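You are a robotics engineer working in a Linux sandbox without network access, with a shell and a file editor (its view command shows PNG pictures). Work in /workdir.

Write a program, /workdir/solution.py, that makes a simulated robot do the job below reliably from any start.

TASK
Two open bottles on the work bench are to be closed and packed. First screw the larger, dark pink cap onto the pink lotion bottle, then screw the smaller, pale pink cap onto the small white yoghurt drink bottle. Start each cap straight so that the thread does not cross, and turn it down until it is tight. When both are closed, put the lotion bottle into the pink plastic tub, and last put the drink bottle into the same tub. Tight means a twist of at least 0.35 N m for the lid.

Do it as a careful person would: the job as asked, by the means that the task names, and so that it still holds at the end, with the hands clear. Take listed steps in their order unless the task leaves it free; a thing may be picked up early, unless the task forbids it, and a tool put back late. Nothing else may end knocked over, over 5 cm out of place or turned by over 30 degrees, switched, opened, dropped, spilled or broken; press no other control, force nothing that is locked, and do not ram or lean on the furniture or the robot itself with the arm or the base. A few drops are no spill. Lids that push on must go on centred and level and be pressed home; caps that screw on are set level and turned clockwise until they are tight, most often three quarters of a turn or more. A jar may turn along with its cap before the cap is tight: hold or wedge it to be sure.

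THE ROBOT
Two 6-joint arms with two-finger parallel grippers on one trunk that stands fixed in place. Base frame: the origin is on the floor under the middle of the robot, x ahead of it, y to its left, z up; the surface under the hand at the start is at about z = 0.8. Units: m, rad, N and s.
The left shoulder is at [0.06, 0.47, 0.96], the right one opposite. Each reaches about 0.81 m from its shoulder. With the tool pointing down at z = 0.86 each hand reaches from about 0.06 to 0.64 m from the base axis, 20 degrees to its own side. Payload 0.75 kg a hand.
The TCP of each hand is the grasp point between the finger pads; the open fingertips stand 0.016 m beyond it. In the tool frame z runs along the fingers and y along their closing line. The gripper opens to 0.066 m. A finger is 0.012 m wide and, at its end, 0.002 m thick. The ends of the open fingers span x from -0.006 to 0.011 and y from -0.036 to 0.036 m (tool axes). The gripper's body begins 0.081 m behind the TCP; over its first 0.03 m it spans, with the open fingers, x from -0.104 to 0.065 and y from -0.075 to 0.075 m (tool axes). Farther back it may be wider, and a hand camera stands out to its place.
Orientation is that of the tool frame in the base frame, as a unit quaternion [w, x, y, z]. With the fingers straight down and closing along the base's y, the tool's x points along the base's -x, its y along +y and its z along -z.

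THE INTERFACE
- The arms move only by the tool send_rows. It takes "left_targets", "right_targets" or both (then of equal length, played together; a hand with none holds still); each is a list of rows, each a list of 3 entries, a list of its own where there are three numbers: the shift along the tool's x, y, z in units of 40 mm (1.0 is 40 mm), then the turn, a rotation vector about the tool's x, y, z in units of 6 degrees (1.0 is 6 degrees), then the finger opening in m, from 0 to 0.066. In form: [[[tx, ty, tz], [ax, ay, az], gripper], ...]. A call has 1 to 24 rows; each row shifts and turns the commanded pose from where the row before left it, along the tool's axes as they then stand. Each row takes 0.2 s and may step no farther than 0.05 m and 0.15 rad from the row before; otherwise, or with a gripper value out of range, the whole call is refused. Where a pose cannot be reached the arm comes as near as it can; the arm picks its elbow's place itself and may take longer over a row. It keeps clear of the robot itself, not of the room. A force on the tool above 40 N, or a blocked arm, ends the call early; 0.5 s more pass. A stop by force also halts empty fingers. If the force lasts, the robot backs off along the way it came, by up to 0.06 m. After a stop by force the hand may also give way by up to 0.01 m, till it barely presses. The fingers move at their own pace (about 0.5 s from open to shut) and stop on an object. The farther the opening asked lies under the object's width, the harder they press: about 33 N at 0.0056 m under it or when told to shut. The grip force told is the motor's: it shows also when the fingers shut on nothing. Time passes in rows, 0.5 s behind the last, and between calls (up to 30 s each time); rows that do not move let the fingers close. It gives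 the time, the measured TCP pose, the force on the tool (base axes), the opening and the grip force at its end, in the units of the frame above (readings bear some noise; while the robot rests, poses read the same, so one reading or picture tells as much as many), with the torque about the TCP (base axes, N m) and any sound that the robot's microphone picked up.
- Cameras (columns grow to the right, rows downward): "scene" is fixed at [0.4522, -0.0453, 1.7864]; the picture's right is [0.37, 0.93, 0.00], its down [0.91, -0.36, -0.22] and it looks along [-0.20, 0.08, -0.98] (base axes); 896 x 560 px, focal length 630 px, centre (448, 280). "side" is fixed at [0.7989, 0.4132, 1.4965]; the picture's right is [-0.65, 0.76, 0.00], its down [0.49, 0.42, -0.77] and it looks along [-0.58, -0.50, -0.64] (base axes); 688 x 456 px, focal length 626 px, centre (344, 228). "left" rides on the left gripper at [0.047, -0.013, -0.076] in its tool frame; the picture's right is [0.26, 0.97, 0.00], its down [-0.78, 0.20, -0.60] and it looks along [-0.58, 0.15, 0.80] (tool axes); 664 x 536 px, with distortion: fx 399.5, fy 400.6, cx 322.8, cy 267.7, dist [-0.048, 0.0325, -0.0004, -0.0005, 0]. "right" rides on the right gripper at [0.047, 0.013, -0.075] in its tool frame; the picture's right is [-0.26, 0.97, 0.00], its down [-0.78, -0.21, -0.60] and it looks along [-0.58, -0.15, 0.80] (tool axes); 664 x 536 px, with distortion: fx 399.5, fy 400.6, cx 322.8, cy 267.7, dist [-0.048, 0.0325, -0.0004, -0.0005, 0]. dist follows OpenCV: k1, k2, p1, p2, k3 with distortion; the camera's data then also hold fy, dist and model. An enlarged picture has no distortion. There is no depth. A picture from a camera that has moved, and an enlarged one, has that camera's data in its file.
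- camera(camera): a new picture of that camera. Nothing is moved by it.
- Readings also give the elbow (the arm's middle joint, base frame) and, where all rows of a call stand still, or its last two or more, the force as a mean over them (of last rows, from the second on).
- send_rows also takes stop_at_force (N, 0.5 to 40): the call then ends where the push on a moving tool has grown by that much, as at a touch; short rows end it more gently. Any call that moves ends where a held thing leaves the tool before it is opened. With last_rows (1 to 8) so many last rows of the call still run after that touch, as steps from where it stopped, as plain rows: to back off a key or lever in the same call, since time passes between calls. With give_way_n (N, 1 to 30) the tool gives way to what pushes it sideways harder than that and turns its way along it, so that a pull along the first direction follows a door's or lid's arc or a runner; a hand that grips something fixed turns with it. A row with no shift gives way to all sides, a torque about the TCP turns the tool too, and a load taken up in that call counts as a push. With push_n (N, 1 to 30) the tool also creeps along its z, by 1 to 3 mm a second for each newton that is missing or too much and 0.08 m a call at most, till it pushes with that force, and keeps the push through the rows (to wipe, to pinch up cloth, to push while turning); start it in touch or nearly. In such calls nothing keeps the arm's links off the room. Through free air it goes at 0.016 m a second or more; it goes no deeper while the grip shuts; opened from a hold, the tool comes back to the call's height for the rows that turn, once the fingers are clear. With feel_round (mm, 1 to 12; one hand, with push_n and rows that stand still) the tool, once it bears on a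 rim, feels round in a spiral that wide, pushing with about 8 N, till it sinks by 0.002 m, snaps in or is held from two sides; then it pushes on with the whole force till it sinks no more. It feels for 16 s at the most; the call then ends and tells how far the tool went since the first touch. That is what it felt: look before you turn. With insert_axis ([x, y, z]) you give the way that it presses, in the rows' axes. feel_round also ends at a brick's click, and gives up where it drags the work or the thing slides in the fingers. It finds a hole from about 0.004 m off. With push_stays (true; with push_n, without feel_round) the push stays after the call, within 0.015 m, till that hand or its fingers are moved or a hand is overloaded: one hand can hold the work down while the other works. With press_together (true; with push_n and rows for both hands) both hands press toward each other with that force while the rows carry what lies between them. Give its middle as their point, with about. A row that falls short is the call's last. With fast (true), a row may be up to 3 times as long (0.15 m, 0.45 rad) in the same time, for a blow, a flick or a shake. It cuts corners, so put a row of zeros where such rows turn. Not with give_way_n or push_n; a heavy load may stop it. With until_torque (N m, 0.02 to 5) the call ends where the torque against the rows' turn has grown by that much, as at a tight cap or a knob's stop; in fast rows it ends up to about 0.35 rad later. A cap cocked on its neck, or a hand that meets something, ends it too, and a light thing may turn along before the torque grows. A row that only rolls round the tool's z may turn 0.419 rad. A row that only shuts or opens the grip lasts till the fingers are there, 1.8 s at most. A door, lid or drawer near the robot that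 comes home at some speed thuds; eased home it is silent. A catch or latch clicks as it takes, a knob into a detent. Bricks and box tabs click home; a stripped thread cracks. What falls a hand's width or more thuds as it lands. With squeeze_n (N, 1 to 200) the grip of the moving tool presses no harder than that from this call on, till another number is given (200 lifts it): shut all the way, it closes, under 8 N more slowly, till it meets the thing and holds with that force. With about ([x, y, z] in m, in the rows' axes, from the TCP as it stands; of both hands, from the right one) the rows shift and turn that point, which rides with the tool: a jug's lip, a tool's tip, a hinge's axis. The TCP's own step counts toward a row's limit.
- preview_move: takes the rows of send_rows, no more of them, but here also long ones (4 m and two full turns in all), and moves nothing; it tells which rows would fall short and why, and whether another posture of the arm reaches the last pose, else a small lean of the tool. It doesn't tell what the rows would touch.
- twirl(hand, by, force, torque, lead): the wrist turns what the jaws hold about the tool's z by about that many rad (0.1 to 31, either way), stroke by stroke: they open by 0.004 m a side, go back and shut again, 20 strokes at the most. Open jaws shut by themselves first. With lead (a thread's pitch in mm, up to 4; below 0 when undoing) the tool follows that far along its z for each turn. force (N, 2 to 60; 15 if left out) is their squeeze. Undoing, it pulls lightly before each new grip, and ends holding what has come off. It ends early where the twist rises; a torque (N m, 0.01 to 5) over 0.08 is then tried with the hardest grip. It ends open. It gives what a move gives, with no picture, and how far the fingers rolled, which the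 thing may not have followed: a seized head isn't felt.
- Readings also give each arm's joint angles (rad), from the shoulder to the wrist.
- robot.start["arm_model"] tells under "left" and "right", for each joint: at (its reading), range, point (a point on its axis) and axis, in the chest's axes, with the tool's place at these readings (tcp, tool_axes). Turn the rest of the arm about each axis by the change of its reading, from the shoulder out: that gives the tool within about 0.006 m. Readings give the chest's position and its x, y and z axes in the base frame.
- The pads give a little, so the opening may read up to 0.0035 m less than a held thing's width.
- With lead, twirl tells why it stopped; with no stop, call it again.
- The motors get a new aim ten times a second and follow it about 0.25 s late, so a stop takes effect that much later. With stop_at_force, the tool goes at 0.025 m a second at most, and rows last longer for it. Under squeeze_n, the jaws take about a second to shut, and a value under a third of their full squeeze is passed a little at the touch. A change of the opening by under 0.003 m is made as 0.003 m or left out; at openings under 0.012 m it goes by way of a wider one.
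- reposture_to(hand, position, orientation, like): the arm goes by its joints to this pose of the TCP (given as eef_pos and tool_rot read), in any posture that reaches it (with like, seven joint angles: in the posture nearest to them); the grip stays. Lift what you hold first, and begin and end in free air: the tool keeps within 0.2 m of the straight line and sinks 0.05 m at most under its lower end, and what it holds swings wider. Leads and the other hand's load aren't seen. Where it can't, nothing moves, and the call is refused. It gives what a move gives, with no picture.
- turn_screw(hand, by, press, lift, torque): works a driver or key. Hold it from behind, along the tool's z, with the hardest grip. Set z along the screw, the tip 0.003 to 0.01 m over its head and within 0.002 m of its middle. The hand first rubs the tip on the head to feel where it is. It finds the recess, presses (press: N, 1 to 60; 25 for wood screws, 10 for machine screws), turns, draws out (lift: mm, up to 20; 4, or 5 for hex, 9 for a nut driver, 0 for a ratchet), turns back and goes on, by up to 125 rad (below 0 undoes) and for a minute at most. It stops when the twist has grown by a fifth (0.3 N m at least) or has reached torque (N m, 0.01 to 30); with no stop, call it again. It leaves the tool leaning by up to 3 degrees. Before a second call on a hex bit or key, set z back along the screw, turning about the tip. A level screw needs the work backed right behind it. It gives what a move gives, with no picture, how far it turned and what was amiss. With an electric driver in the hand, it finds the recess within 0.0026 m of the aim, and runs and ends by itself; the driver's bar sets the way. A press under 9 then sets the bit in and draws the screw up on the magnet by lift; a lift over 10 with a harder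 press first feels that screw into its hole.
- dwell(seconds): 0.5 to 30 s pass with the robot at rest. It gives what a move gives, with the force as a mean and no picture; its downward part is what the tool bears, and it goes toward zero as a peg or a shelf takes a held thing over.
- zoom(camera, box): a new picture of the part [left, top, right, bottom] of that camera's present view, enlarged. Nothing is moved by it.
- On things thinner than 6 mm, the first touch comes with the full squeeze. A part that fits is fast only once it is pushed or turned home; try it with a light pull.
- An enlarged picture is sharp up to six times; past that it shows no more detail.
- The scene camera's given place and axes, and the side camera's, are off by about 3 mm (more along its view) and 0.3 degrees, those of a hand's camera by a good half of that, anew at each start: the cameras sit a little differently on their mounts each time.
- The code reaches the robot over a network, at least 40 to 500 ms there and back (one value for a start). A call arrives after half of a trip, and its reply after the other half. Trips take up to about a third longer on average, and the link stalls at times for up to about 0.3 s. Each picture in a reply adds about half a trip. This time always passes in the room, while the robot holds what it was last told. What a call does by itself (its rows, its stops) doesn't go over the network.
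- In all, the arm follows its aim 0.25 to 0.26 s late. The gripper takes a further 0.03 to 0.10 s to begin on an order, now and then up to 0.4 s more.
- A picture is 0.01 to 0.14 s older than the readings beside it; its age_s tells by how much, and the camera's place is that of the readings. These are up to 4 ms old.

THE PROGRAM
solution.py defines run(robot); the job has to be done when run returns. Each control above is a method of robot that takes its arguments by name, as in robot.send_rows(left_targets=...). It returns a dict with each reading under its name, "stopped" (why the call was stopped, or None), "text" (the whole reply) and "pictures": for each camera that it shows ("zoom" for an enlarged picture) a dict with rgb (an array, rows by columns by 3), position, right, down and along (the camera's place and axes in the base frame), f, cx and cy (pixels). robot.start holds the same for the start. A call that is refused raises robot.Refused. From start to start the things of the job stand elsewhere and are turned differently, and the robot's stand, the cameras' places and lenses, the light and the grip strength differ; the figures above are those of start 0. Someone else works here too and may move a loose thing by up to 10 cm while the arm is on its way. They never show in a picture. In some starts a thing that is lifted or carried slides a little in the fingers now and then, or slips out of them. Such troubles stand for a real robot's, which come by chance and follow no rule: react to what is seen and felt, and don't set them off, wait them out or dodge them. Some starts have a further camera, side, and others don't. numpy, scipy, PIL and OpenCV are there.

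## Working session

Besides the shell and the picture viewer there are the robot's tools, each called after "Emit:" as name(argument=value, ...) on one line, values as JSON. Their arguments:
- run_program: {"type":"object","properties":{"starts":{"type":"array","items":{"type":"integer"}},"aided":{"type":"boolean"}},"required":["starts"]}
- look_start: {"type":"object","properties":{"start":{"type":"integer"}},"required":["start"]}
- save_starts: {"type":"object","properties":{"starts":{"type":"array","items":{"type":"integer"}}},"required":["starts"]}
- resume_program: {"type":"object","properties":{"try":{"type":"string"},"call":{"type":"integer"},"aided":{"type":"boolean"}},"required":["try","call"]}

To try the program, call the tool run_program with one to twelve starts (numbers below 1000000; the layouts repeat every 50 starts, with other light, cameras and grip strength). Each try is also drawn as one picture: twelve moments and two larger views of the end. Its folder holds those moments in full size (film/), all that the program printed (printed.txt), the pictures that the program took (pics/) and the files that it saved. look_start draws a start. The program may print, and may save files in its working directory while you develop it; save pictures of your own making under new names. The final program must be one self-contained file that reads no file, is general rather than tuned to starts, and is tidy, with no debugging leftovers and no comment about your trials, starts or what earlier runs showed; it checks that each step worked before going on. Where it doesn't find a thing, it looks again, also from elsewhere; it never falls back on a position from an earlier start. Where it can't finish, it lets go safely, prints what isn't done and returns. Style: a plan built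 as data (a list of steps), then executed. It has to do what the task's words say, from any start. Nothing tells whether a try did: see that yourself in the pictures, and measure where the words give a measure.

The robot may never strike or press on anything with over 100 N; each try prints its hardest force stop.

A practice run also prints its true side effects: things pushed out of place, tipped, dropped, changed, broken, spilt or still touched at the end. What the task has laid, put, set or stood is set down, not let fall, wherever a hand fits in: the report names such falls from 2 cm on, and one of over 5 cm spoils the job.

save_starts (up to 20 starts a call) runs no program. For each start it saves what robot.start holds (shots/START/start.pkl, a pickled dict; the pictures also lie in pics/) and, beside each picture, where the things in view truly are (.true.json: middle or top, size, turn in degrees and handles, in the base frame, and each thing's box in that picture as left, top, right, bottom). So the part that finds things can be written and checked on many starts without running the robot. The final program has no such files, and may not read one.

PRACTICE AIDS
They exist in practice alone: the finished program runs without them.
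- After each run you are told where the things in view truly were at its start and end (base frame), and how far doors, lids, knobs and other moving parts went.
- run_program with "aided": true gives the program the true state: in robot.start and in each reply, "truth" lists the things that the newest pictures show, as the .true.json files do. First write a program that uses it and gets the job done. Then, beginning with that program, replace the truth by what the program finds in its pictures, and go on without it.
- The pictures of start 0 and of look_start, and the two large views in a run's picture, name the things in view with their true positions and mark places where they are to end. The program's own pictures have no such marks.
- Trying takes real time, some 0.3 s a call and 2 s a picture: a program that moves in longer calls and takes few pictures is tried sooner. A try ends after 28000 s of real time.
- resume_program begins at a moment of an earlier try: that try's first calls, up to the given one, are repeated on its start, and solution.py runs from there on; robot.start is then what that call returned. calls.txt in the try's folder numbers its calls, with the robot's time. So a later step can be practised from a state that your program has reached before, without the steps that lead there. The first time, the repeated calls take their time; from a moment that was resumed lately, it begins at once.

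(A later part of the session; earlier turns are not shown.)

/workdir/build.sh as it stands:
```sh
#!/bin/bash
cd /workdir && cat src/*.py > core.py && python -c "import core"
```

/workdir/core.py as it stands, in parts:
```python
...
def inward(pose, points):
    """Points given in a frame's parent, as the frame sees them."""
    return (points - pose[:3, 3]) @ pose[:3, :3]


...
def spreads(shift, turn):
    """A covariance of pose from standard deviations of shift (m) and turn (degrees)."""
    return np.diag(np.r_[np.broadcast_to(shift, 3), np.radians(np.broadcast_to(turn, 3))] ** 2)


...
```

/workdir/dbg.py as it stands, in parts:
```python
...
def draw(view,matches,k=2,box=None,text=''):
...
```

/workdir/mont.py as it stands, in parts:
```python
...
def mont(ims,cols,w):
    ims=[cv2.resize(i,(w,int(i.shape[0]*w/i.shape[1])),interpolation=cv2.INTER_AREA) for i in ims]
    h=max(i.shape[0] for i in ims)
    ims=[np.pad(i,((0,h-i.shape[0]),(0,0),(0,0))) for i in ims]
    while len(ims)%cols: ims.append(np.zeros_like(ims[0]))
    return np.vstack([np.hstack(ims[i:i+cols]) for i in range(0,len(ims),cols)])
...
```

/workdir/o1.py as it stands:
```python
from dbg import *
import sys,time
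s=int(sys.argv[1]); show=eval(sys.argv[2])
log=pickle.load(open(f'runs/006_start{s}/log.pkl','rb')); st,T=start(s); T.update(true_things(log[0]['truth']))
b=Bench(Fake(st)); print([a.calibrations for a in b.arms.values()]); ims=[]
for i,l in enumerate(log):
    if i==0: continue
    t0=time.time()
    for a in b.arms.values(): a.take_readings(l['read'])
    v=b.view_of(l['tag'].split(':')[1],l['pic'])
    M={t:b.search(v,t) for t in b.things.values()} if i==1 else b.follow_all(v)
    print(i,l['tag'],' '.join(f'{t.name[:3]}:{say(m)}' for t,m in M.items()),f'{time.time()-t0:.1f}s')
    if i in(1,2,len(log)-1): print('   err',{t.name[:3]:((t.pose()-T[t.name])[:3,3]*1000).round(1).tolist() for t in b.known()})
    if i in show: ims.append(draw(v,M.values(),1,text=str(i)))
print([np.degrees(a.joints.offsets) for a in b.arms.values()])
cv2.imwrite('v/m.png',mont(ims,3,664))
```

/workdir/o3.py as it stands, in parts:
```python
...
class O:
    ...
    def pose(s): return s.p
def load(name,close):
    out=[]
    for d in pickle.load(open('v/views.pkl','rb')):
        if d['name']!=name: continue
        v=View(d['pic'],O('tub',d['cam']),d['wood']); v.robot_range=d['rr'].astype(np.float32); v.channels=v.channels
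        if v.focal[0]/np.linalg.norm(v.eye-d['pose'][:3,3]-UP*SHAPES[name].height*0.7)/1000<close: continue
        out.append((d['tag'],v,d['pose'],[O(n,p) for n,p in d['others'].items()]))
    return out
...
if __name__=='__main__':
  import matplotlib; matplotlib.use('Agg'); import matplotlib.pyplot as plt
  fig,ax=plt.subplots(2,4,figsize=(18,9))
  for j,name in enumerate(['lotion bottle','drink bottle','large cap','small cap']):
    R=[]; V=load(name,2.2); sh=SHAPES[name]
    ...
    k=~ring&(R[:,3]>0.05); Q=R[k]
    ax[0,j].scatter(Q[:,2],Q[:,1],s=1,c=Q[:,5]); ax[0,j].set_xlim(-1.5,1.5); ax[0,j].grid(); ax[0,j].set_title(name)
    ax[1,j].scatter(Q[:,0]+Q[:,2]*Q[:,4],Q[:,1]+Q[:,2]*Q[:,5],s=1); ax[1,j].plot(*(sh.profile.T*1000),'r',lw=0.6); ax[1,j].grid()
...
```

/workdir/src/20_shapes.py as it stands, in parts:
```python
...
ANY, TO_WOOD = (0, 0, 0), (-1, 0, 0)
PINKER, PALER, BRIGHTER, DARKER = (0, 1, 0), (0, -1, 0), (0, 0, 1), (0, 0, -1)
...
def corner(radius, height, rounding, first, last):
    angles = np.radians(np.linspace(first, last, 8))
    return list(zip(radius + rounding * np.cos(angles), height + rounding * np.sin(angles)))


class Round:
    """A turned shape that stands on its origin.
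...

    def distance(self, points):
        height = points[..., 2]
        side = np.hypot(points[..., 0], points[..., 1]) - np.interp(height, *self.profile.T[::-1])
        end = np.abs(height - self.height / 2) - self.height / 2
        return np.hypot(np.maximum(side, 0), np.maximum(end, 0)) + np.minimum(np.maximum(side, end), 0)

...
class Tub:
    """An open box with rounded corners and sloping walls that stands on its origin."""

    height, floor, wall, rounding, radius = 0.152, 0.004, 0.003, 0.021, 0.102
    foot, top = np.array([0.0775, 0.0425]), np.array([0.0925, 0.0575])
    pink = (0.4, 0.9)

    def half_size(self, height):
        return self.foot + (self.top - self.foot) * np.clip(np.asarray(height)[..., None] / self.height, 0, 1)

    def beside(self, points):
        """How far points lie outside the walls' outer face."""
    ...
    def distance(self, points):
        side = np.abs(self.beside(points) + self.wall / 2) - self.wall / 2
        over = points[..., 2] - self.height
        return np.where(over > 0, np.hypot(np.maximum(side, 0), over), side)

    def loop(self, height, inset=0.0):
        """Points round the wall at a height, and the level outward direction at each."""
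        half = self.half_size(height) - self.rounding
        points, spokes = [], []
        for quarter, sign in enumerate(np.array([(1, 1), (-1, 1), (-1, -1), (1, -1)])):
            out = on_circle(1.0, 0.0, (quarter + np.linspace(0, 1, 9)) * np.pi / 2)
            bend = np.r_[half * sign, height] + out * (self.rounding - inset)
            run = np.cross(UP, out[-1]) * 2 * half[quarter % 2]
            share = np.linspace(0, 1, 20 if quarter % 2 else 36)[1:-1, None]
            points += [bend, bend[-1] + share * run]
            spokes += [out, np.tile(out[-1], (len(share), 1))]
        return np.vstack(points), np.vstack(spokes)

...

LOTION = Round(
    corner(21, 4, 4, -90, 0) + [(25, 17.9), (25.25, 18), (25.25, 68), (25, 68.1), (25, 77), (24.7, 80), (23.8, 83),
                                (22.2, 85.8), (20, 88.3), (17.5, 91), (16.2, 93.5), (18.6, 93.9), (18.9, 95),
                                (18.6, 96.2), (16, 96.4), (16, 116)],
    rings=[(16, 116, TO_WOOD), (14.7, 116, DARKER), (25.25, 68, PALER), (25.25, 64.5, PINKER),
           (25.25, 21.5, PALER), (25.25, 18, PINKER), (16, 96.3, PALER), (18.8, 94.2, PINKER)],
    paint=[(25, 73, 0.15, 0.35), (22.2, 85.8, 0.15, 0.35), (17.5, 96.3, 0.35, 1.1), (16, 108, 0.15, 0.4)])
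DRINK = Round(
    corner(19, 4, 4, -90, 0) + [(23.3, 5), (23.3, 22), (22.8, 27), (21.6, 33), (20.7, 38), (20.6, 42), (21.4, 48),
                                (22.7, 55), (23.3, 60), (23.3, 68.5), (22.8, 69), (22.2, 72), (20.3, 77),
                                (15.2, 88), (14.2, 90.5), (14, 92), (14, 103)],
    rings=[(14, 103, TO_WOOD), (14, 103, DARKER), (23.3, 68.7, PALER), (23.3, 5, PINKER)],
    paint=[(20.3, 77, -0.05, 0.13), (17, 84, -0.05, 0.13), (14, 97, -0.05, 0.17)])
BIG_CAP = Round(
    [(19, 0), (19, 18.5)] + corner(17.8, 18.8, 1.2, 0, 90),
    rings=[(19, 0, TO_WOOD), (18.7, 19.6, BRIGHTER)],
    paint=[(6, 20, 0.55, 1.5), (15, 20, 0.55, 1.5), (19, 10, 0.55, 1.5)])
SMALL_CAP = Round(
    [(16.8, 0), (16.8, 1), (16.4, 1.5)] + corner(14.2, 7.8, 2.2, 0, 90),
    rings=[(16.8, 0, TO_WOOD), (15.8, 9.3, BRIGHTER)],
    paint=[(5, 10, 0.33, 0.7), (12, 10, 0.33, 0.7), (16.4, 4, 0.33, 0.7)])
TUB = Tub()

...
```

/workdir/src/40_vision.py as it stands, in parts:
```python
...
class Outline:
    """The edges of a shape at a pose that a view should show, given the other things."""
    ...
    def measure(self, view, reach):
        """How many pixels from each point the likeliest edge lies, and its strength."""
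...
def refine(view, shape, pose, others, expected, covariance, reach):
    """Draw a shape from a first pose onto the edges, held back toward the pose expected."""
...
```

```bash
cd /workdir && python - <<'EOF'
s=open('o3.py').read()
s=s.replace("  import matplotlib; matplotlib.use('Agg'); import matplotlib.pyplot as plt\n  fig,ax=plt.subplots(2,4,figsize=(18,9))\n","")
i=s.index("    ax[0,j].scatter")
s=s[:i]+'''    st=4 if j<2 else 1
    for z in np.arange(0,sh.height*1000+0.1,st):
        q=Q[(Q[:,1]>=z)&(Q[:,1]<z+st)]
        if len(q)>8: print(f'    z{z:.0f} r{np.median(q[:,0]):.1f} n{len(q)} nz{np.median(q[:,5]):+.1f} gap',np.percentile(q[:,2],[25,50,75]))
'''
open('o3.py','w').write(s)
EOF
python o3.py
```

```text
lotion bottle 20
  ring 16.0 116.0 (-1, 0, 0) n 849 strong 1.0 dr,dz [-0.02 -0.01] inl 0.95 s 0.35
  ring 14.7 116.0 (0, 0, -1) n 447 strong 0.98 dr,dz [0.18 0.55] inl 0.92 s 0.56
  ring 25.25 68.0 (0, -1, 0) n 522 strong 0.54 dr,dz [-0.02  0.06] inl 0.98 s 0.18
  ring 25.25 64.5 (0, 1, 0) n 512 strong 0.93 dr,dz [ 0.13 -0.03] inl 0.99 s 0.26
  ring 25.25 21.5 (0, -1, 0) n 263 strong 0.39 dr,dz [ 0.04 -0.07] inl 0.96 s 0.04
  ring 25.25 18.0 (0, 1, 0) n 252 strong 0.67 dr,dz [0.16 0.  ] inl 0.66 s 0.06
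  ring 16.0 96.3 (0, -1, 0) n 362 strong 0.99 dr,dz [-0.08 -0.08] inl 1.0 s 0.35
  ring 18.8 94.2 (0, 1, 0) n 545 strong 0.96 dr,dz [-0.1  -0.21] inl 0.82 s 0.31
    z0 r25.0 n297 nz-0.1 gap [-0.42 -0.07 -0.  ]
    z4 r25.0 n168 nz-0.0 gap [-0.1   0.    0.13]
    z8 r25.0 n27 nz+0.0 gap [-0.11  0.08  0.34]
    z12 r25.0 n30 nz+0.0 gap [-0.18  0.11  0.4 ]
    z16 r25.2 n130 nz-0.0 gap [0.18 0.4  0.6 ]
    z20 r25.2 n37 nz+0.0 gap [-0.01  0.04  0.13]
    z24 r25.2 n32 nz+0.0 gap [0.01 0.06 0.12]
    z28 r25.2 n43 nz+0.0 gap [0.02 0.11 0.14]
    z32 r25.2 n46 nz+0.0 gap [-0.03  0.04  0.1 ]
    z36 r25.2 n57 nz+0.0 gap [-0.01  0.04  0.08]
    z40 r25.2 n60 nz-0.0 gap [-0.07 -0.01  0.08]
    z44 r25.2 n67 nz+0.0 gap [-0.04  0.02  0.08]
    z48 r25.2 n73 nz+0.0 gap [-0.04  0.03  0.08]
    z52 r25.2 n68 nz+0.0 gap [-0.08  0.    0.05]
    z56 r25.2 n74 nz+0.0 gap [-0.16  0.02  0.06]
    z60 r25.2 n74 nz+0.0 gap [-0.17  0.02  0.05]
    z64 r25.2 n150 nz+0.0 gap [-0.23 -0.01  0.13]
    z68 r25.0 n85 nz+0.0 gap [-0.06  0.03  0.13]
    z72 r25.0 n76 nz-0.0 gap [-0.07 -0.03 -0.  ]
    z76 r24.8 n304 nz+0.1 gap [0.   0.04 0.09]
    z80 r24.6 n289 nz+0.3 gap [-0.02  0.04  0.11]
    z84 r21.8 n59 nz+0.7 gap [-1.23 -1.13 -0.94]
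    z88 r19.0 n42 nz+0.7 gap [-1.26 -1.23 -1.15]
    z92 r18.7 n60 nz-0.3 gap [-0.22 -0.15 -0.09]
    z96 r18.6 n38 nz+0.7 gap [-0.34 -0.11  0.08]
    z100 r16.0 n29 nz+0.0 gap [0.03 0.06 0.1 ]
    z104 r16.0 n35 nz+0.0 gap [-0.    0.03  0.06]
    z108 r16.0 n30 nz+0.0 gap [-0.02  0.04  0.09]
    z112 r16.0 n32 nz-0.0 gap [-0.04  0.02  0.08]
drink bottle 12
  ring 14.0 103.0 (-1, 0, 0) n 594 strong 0.98 dr,dz [ 0.06 -0.12] inl 0.91 s 0.25
  ring 14.0 103.0 (0, 0, -1) n 366 strong 0.93 dr,dz [ 0.01 -0.09] inl 0.99 s 0.27
  ring 23.3 68.7 (0, -1, 0) n 335 strong 0.72 dr,dz [0.   0.06] inl 0.93 s 0.07
  ring 23.3 5.0 (0, 1, 0) n 101 strong 0.51 dr,dz [ 0.06 -0.  ] inl 0.63 s 0.06
    z4 r23.3 n271 nz-0.1 gap [-0.09  0.05  0.28]
    z8 r23.3 n14 nz-0.0 gap [-0.75 -0.03  0.17]
    z12 r23.3 n10 nz-0.0 gap [-0.77  0.25  0.37]
    z16 r23.3 n10 nz-0.0 gap [-0.43 -0.16  0.42]
    z20 r23.3 n75 nz+0.0 gap [-0.06  0.15  0.43]
    z24 r22.9 n9 nz+0.1 gap [-0.01  0.07  0.08]
    z28 r22.2 n17 nz+0.2 gap [-0.14 -0.07 -0.05]
    z32 r21.4 n17 nz+0.2 gap [-0.32 -0.28 -0.18]
    z36 r20.7 n20 nz+0.1 gap [-0.23 -0.12 -0.02]
    z40 r20.6 n26 nz-0.1 gap [-0.01  0.04  0.14]
    z44 r21.1 n26 nz-0.1 gap [0.06 0.2  0.31]
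    z48 r21.8 n27 nz-0.2 gap [0.24 0.36 0.48]
    z52 r22.5 n24 nz-0.2 gap [0.45 0.48 0.56]
    z56 r23.0 n33 nz-0.1 gap [0.26 0.4  0.46]
    z60 r23.3 n114 nz-0.0 gap [-0.12  0.    0.17]
    z64 r23.3 n51 nz-0.0 gap [-0.06  0.12  0.22]
    z68 r23.3 n546 nz+0.2 gap [-0.21 -0.06  0.15]
    z72 r21.8 n49 nz+0.4 gap [-0.21 -0.07  0.08]
    z76 r19.8 n35 nz+0.4 gap [-0.42 -0.35 -0.26]
    z80 r17.9 n27 nz+0.4 gap [-0.23 -0.19 -0.12]
    z84 r16.1 n22 nz+0.4 gap [-0.27 -0.17 -0.12]
    z88 r14.5 n21 nz+0.4 gap [-0.24 -0.12 -0.04]
    z92 r14.0 n22 nz+0.0 gap [-0.08  0.    0.04]
    z96 r14.0 n22 nz+0.0 gap [-0.07  0.02  0.05]
    z100 r14.0 n18 nz+0.0 gap [-0.08 -0.    0.06]
large cap 9
  ring 19.0 0.0 (-1, 0, 0) n 418 strong 1.0 dr,dz [0.08 0.31] inl 0.95 s 0.25
  ring 18.7 19.6 (0, 0, 1) n 327 strong 1.0 dr,dz [-0.14 -0.23] inl 1.0 s 0.14
    z0 r19.0 n13 nz+0.0 gap [-0.55  0.24  0.3 ]
    z1 r19.0 n9 nz+0.0 gap [0.26 0.33 0.34]
    z2 r19.0 n10 nz+0.0 gap [-0.14  0.29  0.33]
    z3 r19.0 n9 nz+0.0 gap [-0.15  0.29  0.33]
    z4 r19.0 n14 nz+0.0 gap [0.25 0.3  0.33]
    z6 r19.0 n10 nz+0.0 gap [-0.09  0.24  0.29]
    z7 r19.0 n11 nz+0.0 gap [-0.14  0.29  0.32]
    z8 r19.0 n13 nz+0.0 gap [-0.36  0.1   0.22]
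    z9 r19.0 n13 nz+0.0 gap [-0.07  0.1   0.27]
    z10 r19.0 n13 nz+0.0 gap [-0.14 -0.    0.09]
    z11 r19.0 n9 nz+0.0 gap [-0.24  0.    0.07]
    z12 r19.0 n14 nz+0.0 gap [-0.04  0.08  0.1 ]
    z13 r19.0 n14 nz+0.0 gap [0.05 0.07 0.09]
    z14 r19.0 n11 nz+0.0 gap [0.03 0.08 0.11]
    z16 r19.0 n11 nz+0.0 gap [0.04 0.1  0.11]
    z17 r19.0 n15 nz+0.0 gap [0.07 0.1  0.11]
    z18 r19.0 n183 nz+0.1 gap [-0.01  0.01  0.05]
    z19 r18.9 n509 nz+0.4 gap [-0.04 -0.01  0.01]
small cap 6
  ring 16.8 0.0 (-1, 0, 0) n 288 strong 1.0 dr,dz [0.07 0.16] inl 1.0 s 0.33
  ring 15.8 9.3 (0, 0, 1) n 227 strong 0.99 dr,dz [-0.3   0.08] inl 0.67 s 0.11
    z0 r16.8 n56 nz+0.1 gap [-0.06  0.1   0.2 ]
    z1 r16.4 n28 nz+0.1 gap [0.19 0.28 0.4 ]
    z2 r16.4 n16 nz+0.0 gap [0.3  0.41 0.44]
    z3 r16.4 n10 nz+0.0 gap [0.1  0.29 0.41]
    z7 r16.4 n57 nz+0.1 gap [-0.11  0.    0.08]
    z8 r16.2 n376 nz+0.4 gap [-0.1  -0.03  0.04]
```

```bash
cd /workdir && python - <<'EOF'
s=open('src/20_shapes.py').read()
i=s.index("LOTION = Round("); j=s.index("TUB = Tub()")
s=s[:i]+'''LOTION = Round(
    corner(21, 4, 4, -90, 0) + [(25, 17.9), (25.25, 18), (25.25, 68), (25, 68.1), (25, 77), (24.7, 80), (23.5, 82.6),
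                                (21.4, 85), (19.1, 87.4), (16.8, 90.3), (16, 92), (16, 93.7), (18.5, 93.9),
                                (18.8, 95), (18.5, 96.2), (16, 96.4), (16, 116)],
    rings=[(16, 116, TO_WOOD), (14.85, 116.5, DARKER), (25.25, 68, PALER), (25.3, 64.5, PINKER),
           (25.25, 21.5, PALER), (25.3, 18, PINKER), (16, 96.3, PALER), (18.7, 94, PINKER)],
    paint=[(25, 73, 0.15, 0.35), (21.4, 85, 0.15, 0.35), (17.5, 96.3, 0.35, 1.1), (16, 108, 0.15, 0.4)])
DRINK = Round(
    corner(19, 4, 4, -90, 0) + [(23.3, 5), (23.3, 22), (22.8, 27), (21.3, 33), (20.6, 38), (20.65, 42), (21.7, 48),
                                (23.15, 55), (23.3, 57), (23.3, 68.5), (22.8, 69), (22.1, 72), (19.95, 77),
                                (15, 88), (14.1, 90.5), (14, 92), (14, 103)],
    rings=[(14, 102.9, TO_WOOD), (14, 102.9, DARKER), (23.3, 68.7, PALER), (23.3, 5, PINKER)],
    paint=[(20, 77, -0.05, 0.13), (16.8, 84, -0.05, 0.13), (14, 97, -0.05, 0.17)])
BIG_CAP = Round(
    [(19.2, 0), (19, 18.5)] + corner(17.8, 18.8, 1.2, 0, 90),
    rings=[(19.1, 0.3, TO_WOOD), (18.55, 19.4, BRIGHTER)],
    paint=[(6, 20, 0.55, 1.5), (15, 20, 0.55, 1.5), (19.1, 10, 0.55, 1.5)])
SMALL_CAP = Round(
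    [(16.85, 0), (16.75, 4)] + corner(14.2, 7.8, 2.2, 0, 90),
    rings=[(16.85, 0.15, TO_WOOD), (15.5, 9.4, BRIGHTER)],
    paint=[(5, 10, 0.33, 0.7), (12, 10, 0.33, 0.7), (16.75, 4, 0.33, 0.7)])
'''+s[j:]
open('src/20_shapes.py','w').write(s)
EOF
./build.sh
cat > o4.py <<'EOF'
from o3 import *
V=load('tub',1.0); print(len(V)); sh=TUB
COV=spreads(0.002,0.3)
def get(): return np.r_[sh.foot,sh.top,sh.rounding,sh.wall]
def put(a): sh.foot,sh.top,sh.rounding,sh.wall=a[:2],a[2:4],a[4],a[5]
R=[]; ims=[]
for tag,v,p,oth in V:
    m=refine(v,sh,p,oth,p,COV,5); o=Outline(v,sh,m.pose,oth); g,s=o.measure(v,3.0)
    L=inward(m.pose,o.points); N=o.normals@m.pose[:3,:3]
    R.append(np.c_[L*1000,g/o.scale*1000,s,N,o.change[:,2]])
    if len(ims)<3 and tag in('41.14','41.16','41.34'): ims.append(draw(v,[m],1))
R=np.vstack(R); R=R[R[:,4]>0.08]
h=sh.half_size(R[:,2]/1000)*1000-21; cx=abs(R[:,0])>h[:,0]+2; cy=abs(R[:,1])>h[:,1]+2
for nm,k in (('rim',(R[:,2]>151)&(R[:,8]==0)),('inner',(R[:,2]>151)&(R[:,8]==1)),('foot',R[:,2]<3)):
    for n2,k2 in (('end',cx&~cy),('side',cy&~cx),('corner',cx&cy)):
        for n3,k3 in (('steep',abs(R[:,7])<0.6),('flat',abs(R[:,7])>=0.6)):
            q=R[k&k2&k3]
            if len(q)>8: print(nm,n2,n3,len(q),np.percentile(q[:,3],[25,50,75]))
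for z in range(10,150,20):
    q=R[(R[:,2]>z)&(R[:,2]<z+20)]; c=abs(abs(q[:,5])-abs(q[:,6]))<0.5
    print(z,len(q),'corner',np.percentile(q[c,3],[25,50,75]),'flat',np.percentile(q[~c,3],[25,50,75]))
cv2.imwrite('v/m.png',mont(ims,3,664))
EOF
python o4.py
```

```text
50
rim end steep 116 [-0.02  0.04  0.1 ]
rim end flat 385 [-0.09 -0.01  0.07]
rim side steep 189 [-0.02  0.03  0.07]
rim side flat 664 [-0.02  0.03  0.12]
rim corner steep 120 [-1.21 -0.78 -0.55]
rim corner flat 234 [-0.87 -0.38 -0.12]
inner end steep 137 [-0.09 -0.02  0.07]
inner end flat 101 [-0.06  0.    0.05]
inner side steep 216 [-0.1   0.    0.09]
inner side flat 176 [-0.03  0.01  0.07]
inner corner steep 53 [-1.34 -1.08 -0.75]
inner corner flat 73 [-1.02 -0.8  -0.56]
foot end steep 165 [-0.03  0.03  1.42]
foot end flat 73 [-0.09  0.02  0.16]
foot side steep 397 [-0.02  0.08  0.26]
foot side flat 91 [-0.07  0.01  0.12]
foot corner steep 136 [-0.51  0.02  0.41]
foot corner flat 49 [-0.58 -0.28 -0.01]
10 151 corner [0.57 1.96 2.47] flat [0.4  0.83 1.67]
30 148 corner [0.49 1.82 2.07] flat [0.26 0.62 1.19]
50 181 corner [0.47 1.32 1.71] flat [0.07 0.35 0.97]
70 202 corner [0.21 0.79 1.09] flat [-0.03  0.15  0.59]
90 213 corner [-0.02  0.35  0.61] flat [-0.2  -0.    0.27]
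110 208 corner [-0.49 -0.09  0.15] flat [-0.49 -0.29 -0.09]
130 87 corner [-0.74 -0.53 -0.2 ] flat [-0.75 -0.41 -0.23]
```

```bash
cd /workdir && python - <<'EOF'
s=open('src/20_shapes.py').read()
i=s.index("    height, floor, wall, rounding, radius"); j=s.index("    def distance(self, points):\n        side = np.abs(self.beside")
s=s[:i]+'''    height, floor, wall, radius = 0.152, 0.004, 0.003, 0.102
    foot, top = np.array([0.0775, 0.0425, 0.015]), np.array([0.0925, 0.0575, 0.0238])
    pink = (0.4, 0.9)

    def section(self, height):
        """Where the corners' centres lie at a height, and their radius."""
        sizes = self.foot + (self.top - self.foot) * np.clip(np.asarray(height)[..., None] / self.height, 0, 1)
        return sizes[..., :2] - sizes[..., 2:], sizes[..., 2]

    def beside(self, points):
        """How far points lie outside the walls' outer face."""
        half, rounding = self.section(points[..., 2])
        gap = np.abs(points[..., :2]) - half
        return np.linalg.norm(np.maximum(gap, 0), axis=-1) + np.minimum(gap.max(-1), 0) - rounding

'''+s[j:]
s=s.replace("        half = self.half_size(height) - self.rounding\n","        half, rounding = self.section(height)\n").replace("out * (self.rounding - inset)","out * (rounding - inset)")
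open('src/20_shapes.py','w').write(s)
s=open('o4.py').read()
s=s.replace("h=sh.half_size(R[:,2]/1000)*1000-21","h=sh.section(R[:,2]/1000)[0]*1000")
open('o4.py','w').write(s)
EOF
./build.sh; python o4.py; python o1.py 29 "[1,2,9,14,22,42]" | cut -c1-150
```

```text
50
rim end steep 113 [-0.07 -0.02  0.04]
rim end flat 373 [-0.11 -0.02  0.05]
rim side steep 175 [-0.06  0.    0.06]
rim side flat 654 [-0.03  0.02  0.1 ]
rim corner steep 118 [-0.35 -0.05  0.18]
rim corner flat 257 [-0.3  -0.06  0.06]
inner end steep 133 [-0.07 -0.01  0.04]
inner end flat 101 [-0.01  0.02  0.07]
inner side steep 211 [-0.09  0.01  0.08]
inner side flat 177 [-0.03  0.01  0.07]
inner corner steep 60 [-0.43 -0.24 -0.09]
inner corner flat 77 [-0.34 -0.18 -0.09]
foot end steep 178 [-0.09  0.09  1.13]
foot end flat 83 [-0.27 -0.1   0.05]
foot side steep 431 [-0.04  0.1   0.39]
foot side flat 96 [-0.17 -0.02  0.15]
foot corner steep 110 [-2.15 -1.61 -0.44]
foot corner flat 35 [-2.26 -1.69 -1.28]
10 158 corner [0.18 0.3  0.51] flat [0.03 0.15 0.64]
30 143 corner [-0.11  0.2   0.36] flat [0.   0.12 0.3 ]
50 193 corner [-0.1   0.18  0.26] flat [-0.02  0.1   0.38]
70 198 corner [-0.02  0.11  0.19] flat [-0.07  0.11  0.28]
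90 209 corner [0.02 0.15 0.23] flat [-0.07  0.04  0.18]
110 206 corner [-0.1   0.03  0.18] flat [-0.2  -0.07  0.08]
130 91 corner [-0.13 -0.04  0.11] flat [-0.22 -0.13 -0.  ]
[1, 1]
1 all:scene tub:0.90/0.93/1.00 lot:1.00/0.97/1.00 dri:0.73/0.98/1.00 lar:0.52/0.72/1.00 sma:0.94/0.95/1.00 6.3s
   err {'tub': [1.3, 2.3, 0.0], 'lot': [1.8, 2.6, -0.0], 'dri': [1.7, 2.6, -0.0], 'lar': [2.3, 2.6, -0.0], 'sma': [1.4, 3.0, -0.0]}
2 all:side tub:0.86/1.00/0.40 lar:0.74/0.96/0.38 0.1s
   err {'tub': [0.2, 2.6, 0.0], 'lot': [-0.0, 1.8, -0.0], 'dri': [0.6, 1.9, -0.0], 'lar': [0.0, 1.5, -0.0], 'sma': [0.9, 1.8, -0.0]}
3 big:left lot:0.85/0.98/1.00 dri:0.91/1.00/0.90 lar:0.62/0.82/1.00 tub:0.67/0.98/0.49 1.2s
4 big:left lot:0.84/0.96/1.00 lar:0.75/0.92/1.00 sma:0.88/0.98/1.00 dri:0.89/1.00/0.45 0.2s
5 big:left lar:0.87/0.88/1.00 lot:0.94/1.00/0.13 0.1s
6 big:left lot:0.89/0.99/1.00 lar:0.85/0.85/1.00 dri:0.89/1.00/0.61 tub:0.66/0.99/0.29 0.2s
7 big:left lar:0.93/0.87/1.00 lot:0.72/1.00/0.77 dri:0.68/1.00/0.15 tub:0.81/1.00/0.16 0.3s
8 big:left lar:0.97/0.92/1.00 lot:0.74/1.00/0.45 dri:0.56/1.00/0.14 0.2s
9 big:left lar:0.98/0.92/1.00 lot:0.81/1.00/0.28 0.1s
10 lotion:left lot:0.86/0.99/1.00 tub:0.62/1.00/0.74 dri:0.96/1.00/0.59 0.2s
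11 lotion:left lot:0.75/0.98/1.00 sma:0.84/0.97/1.00 dri:0.91/0.99/0.75 tub:0.61/1.00/0.16 0.2s
12 lotion:left lot:0.76/0.96/1.00 lar:0.61/0.90/0.58 dri:0.89/1.00/0.50 0.2s
13 lotion:left lar:0.68/0.91/1.00 lot:0.83/0.99/0.88 0.1s
14 lotion:left lot:0.76/0.98/1.00 dri:0.97/1.00/0.63 tub:0.44/1.00/0.46 0.2s
15 lotion:left lot:0.79/0.99/1.00 dri:0.95/1.00/1.00 sma:0.89/0.97/1.00 0.2s
16 tub:left tub:0.89/0.97/0.75 0.1s
17 tub:left tub:1.00/1.00/0.24 0.1s
18 level:left tub:0.83/0.95/0.37 0.1s
19 level:left tub:0.91/0.90/0.47 0.1s
20 level:left lot:0.86/0.98/0.56 dri:0.92/1.00/0.55 tub:0.72/0.82/0.52 0.2s
21 level:left lot:0.86/0.99/0.61 dri:0.84/1.00/0.55 tub:0.56/0.91/0.39 0.2s
22 small:right dri:0.74/0.91/1.00 sma:0.84/0.94/1.00 tub:0.59/0.98/0.63 1.1s
23 small:right sma:1.00/0.97/1.00 0.1s
24 small:right dri:0.61/0.75/1.00 lar:0.60/0.85/1.00 sma:0.86/0.88/1.00 lot:0.50/0.92/0.55 0.2s
25 small:right dri:0.70/0.89/1.00 sma:0.94/0.97/1.00 tub:0.64/1.00/0.29 0.1s
26 small:right sma:0.97/0.98/1.00 dri:0.71/1.00/0.65 tub:0.64/1.00/0.19 0.1s
27 small:right sma:0.94/0.99/1.00 dri:0.72/1.00/0.35 tub:0.55/1.00/0.14 0.1s
28 small:right sma:0.91/0.99/1.00 dri:0.73/1.00/0.24 0.1s
29 drink:right dri:0.71/0.96/1.00 tub:0.90/1.00/0.43 0.1s
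30 drink:right sma:0.99/0.98/1.00 dri:0.79/0.99/1.00 tub:0.61/0.99/0.42 0.1s
31 drink:right sma:0.96/0.97/1.00 dri:0.82/1.00/1.00 0.1s
32 drink:right lot:0.69/0.84/1.00 dri:0.56/0.83/1.00 lar:0.73/0.94/0.45 tub:0.73/0.82/0.20 0.2s
33 drink:right dri:0.72/0.95/1.00 tub:0.86/0.99/0.26 0.1s
34 drink:right dri:0.81/0.99/1.00 tub:0.55/0.98/0.60 0.1s
35 tub:right tub:0.87/0.78/0.77 0.1s
36 tub:right tub:1.00/0.99/0.20 0.1s
37 tub:right tub:0.83/1.00/0.40 0.1s
38 level:right  0.0s
39 level:right tub:0.94/0.82/0.32 0.1s
40 level:right dri:0.84/0.85/0.56 lot:0.81/0.95/0.54 tub:0.85/0.70/0.46 0.2s
41 level:right dri:0.94/0.69/0.62 lot:0.86/0.55/0.44 tub:0.60/0.43/0.29 0.1s
   err {'tub': [-6.6, -0.8, -0.1], 'lot': [-6.2, -1.3, 0.7], 'dri': [-6.3, -1.4, 0.0], 'lar': [-5.9, -1.3, -0.4], 'sma': [-6.2, -1.7, -0.3]}
[array([ 0.81,  0.48, -0.51, -2.06,  1.63,  1.32]), array([ 0.89,  0.35, -0.35, -2.7 ,  1.76,  3.5 ])]
```

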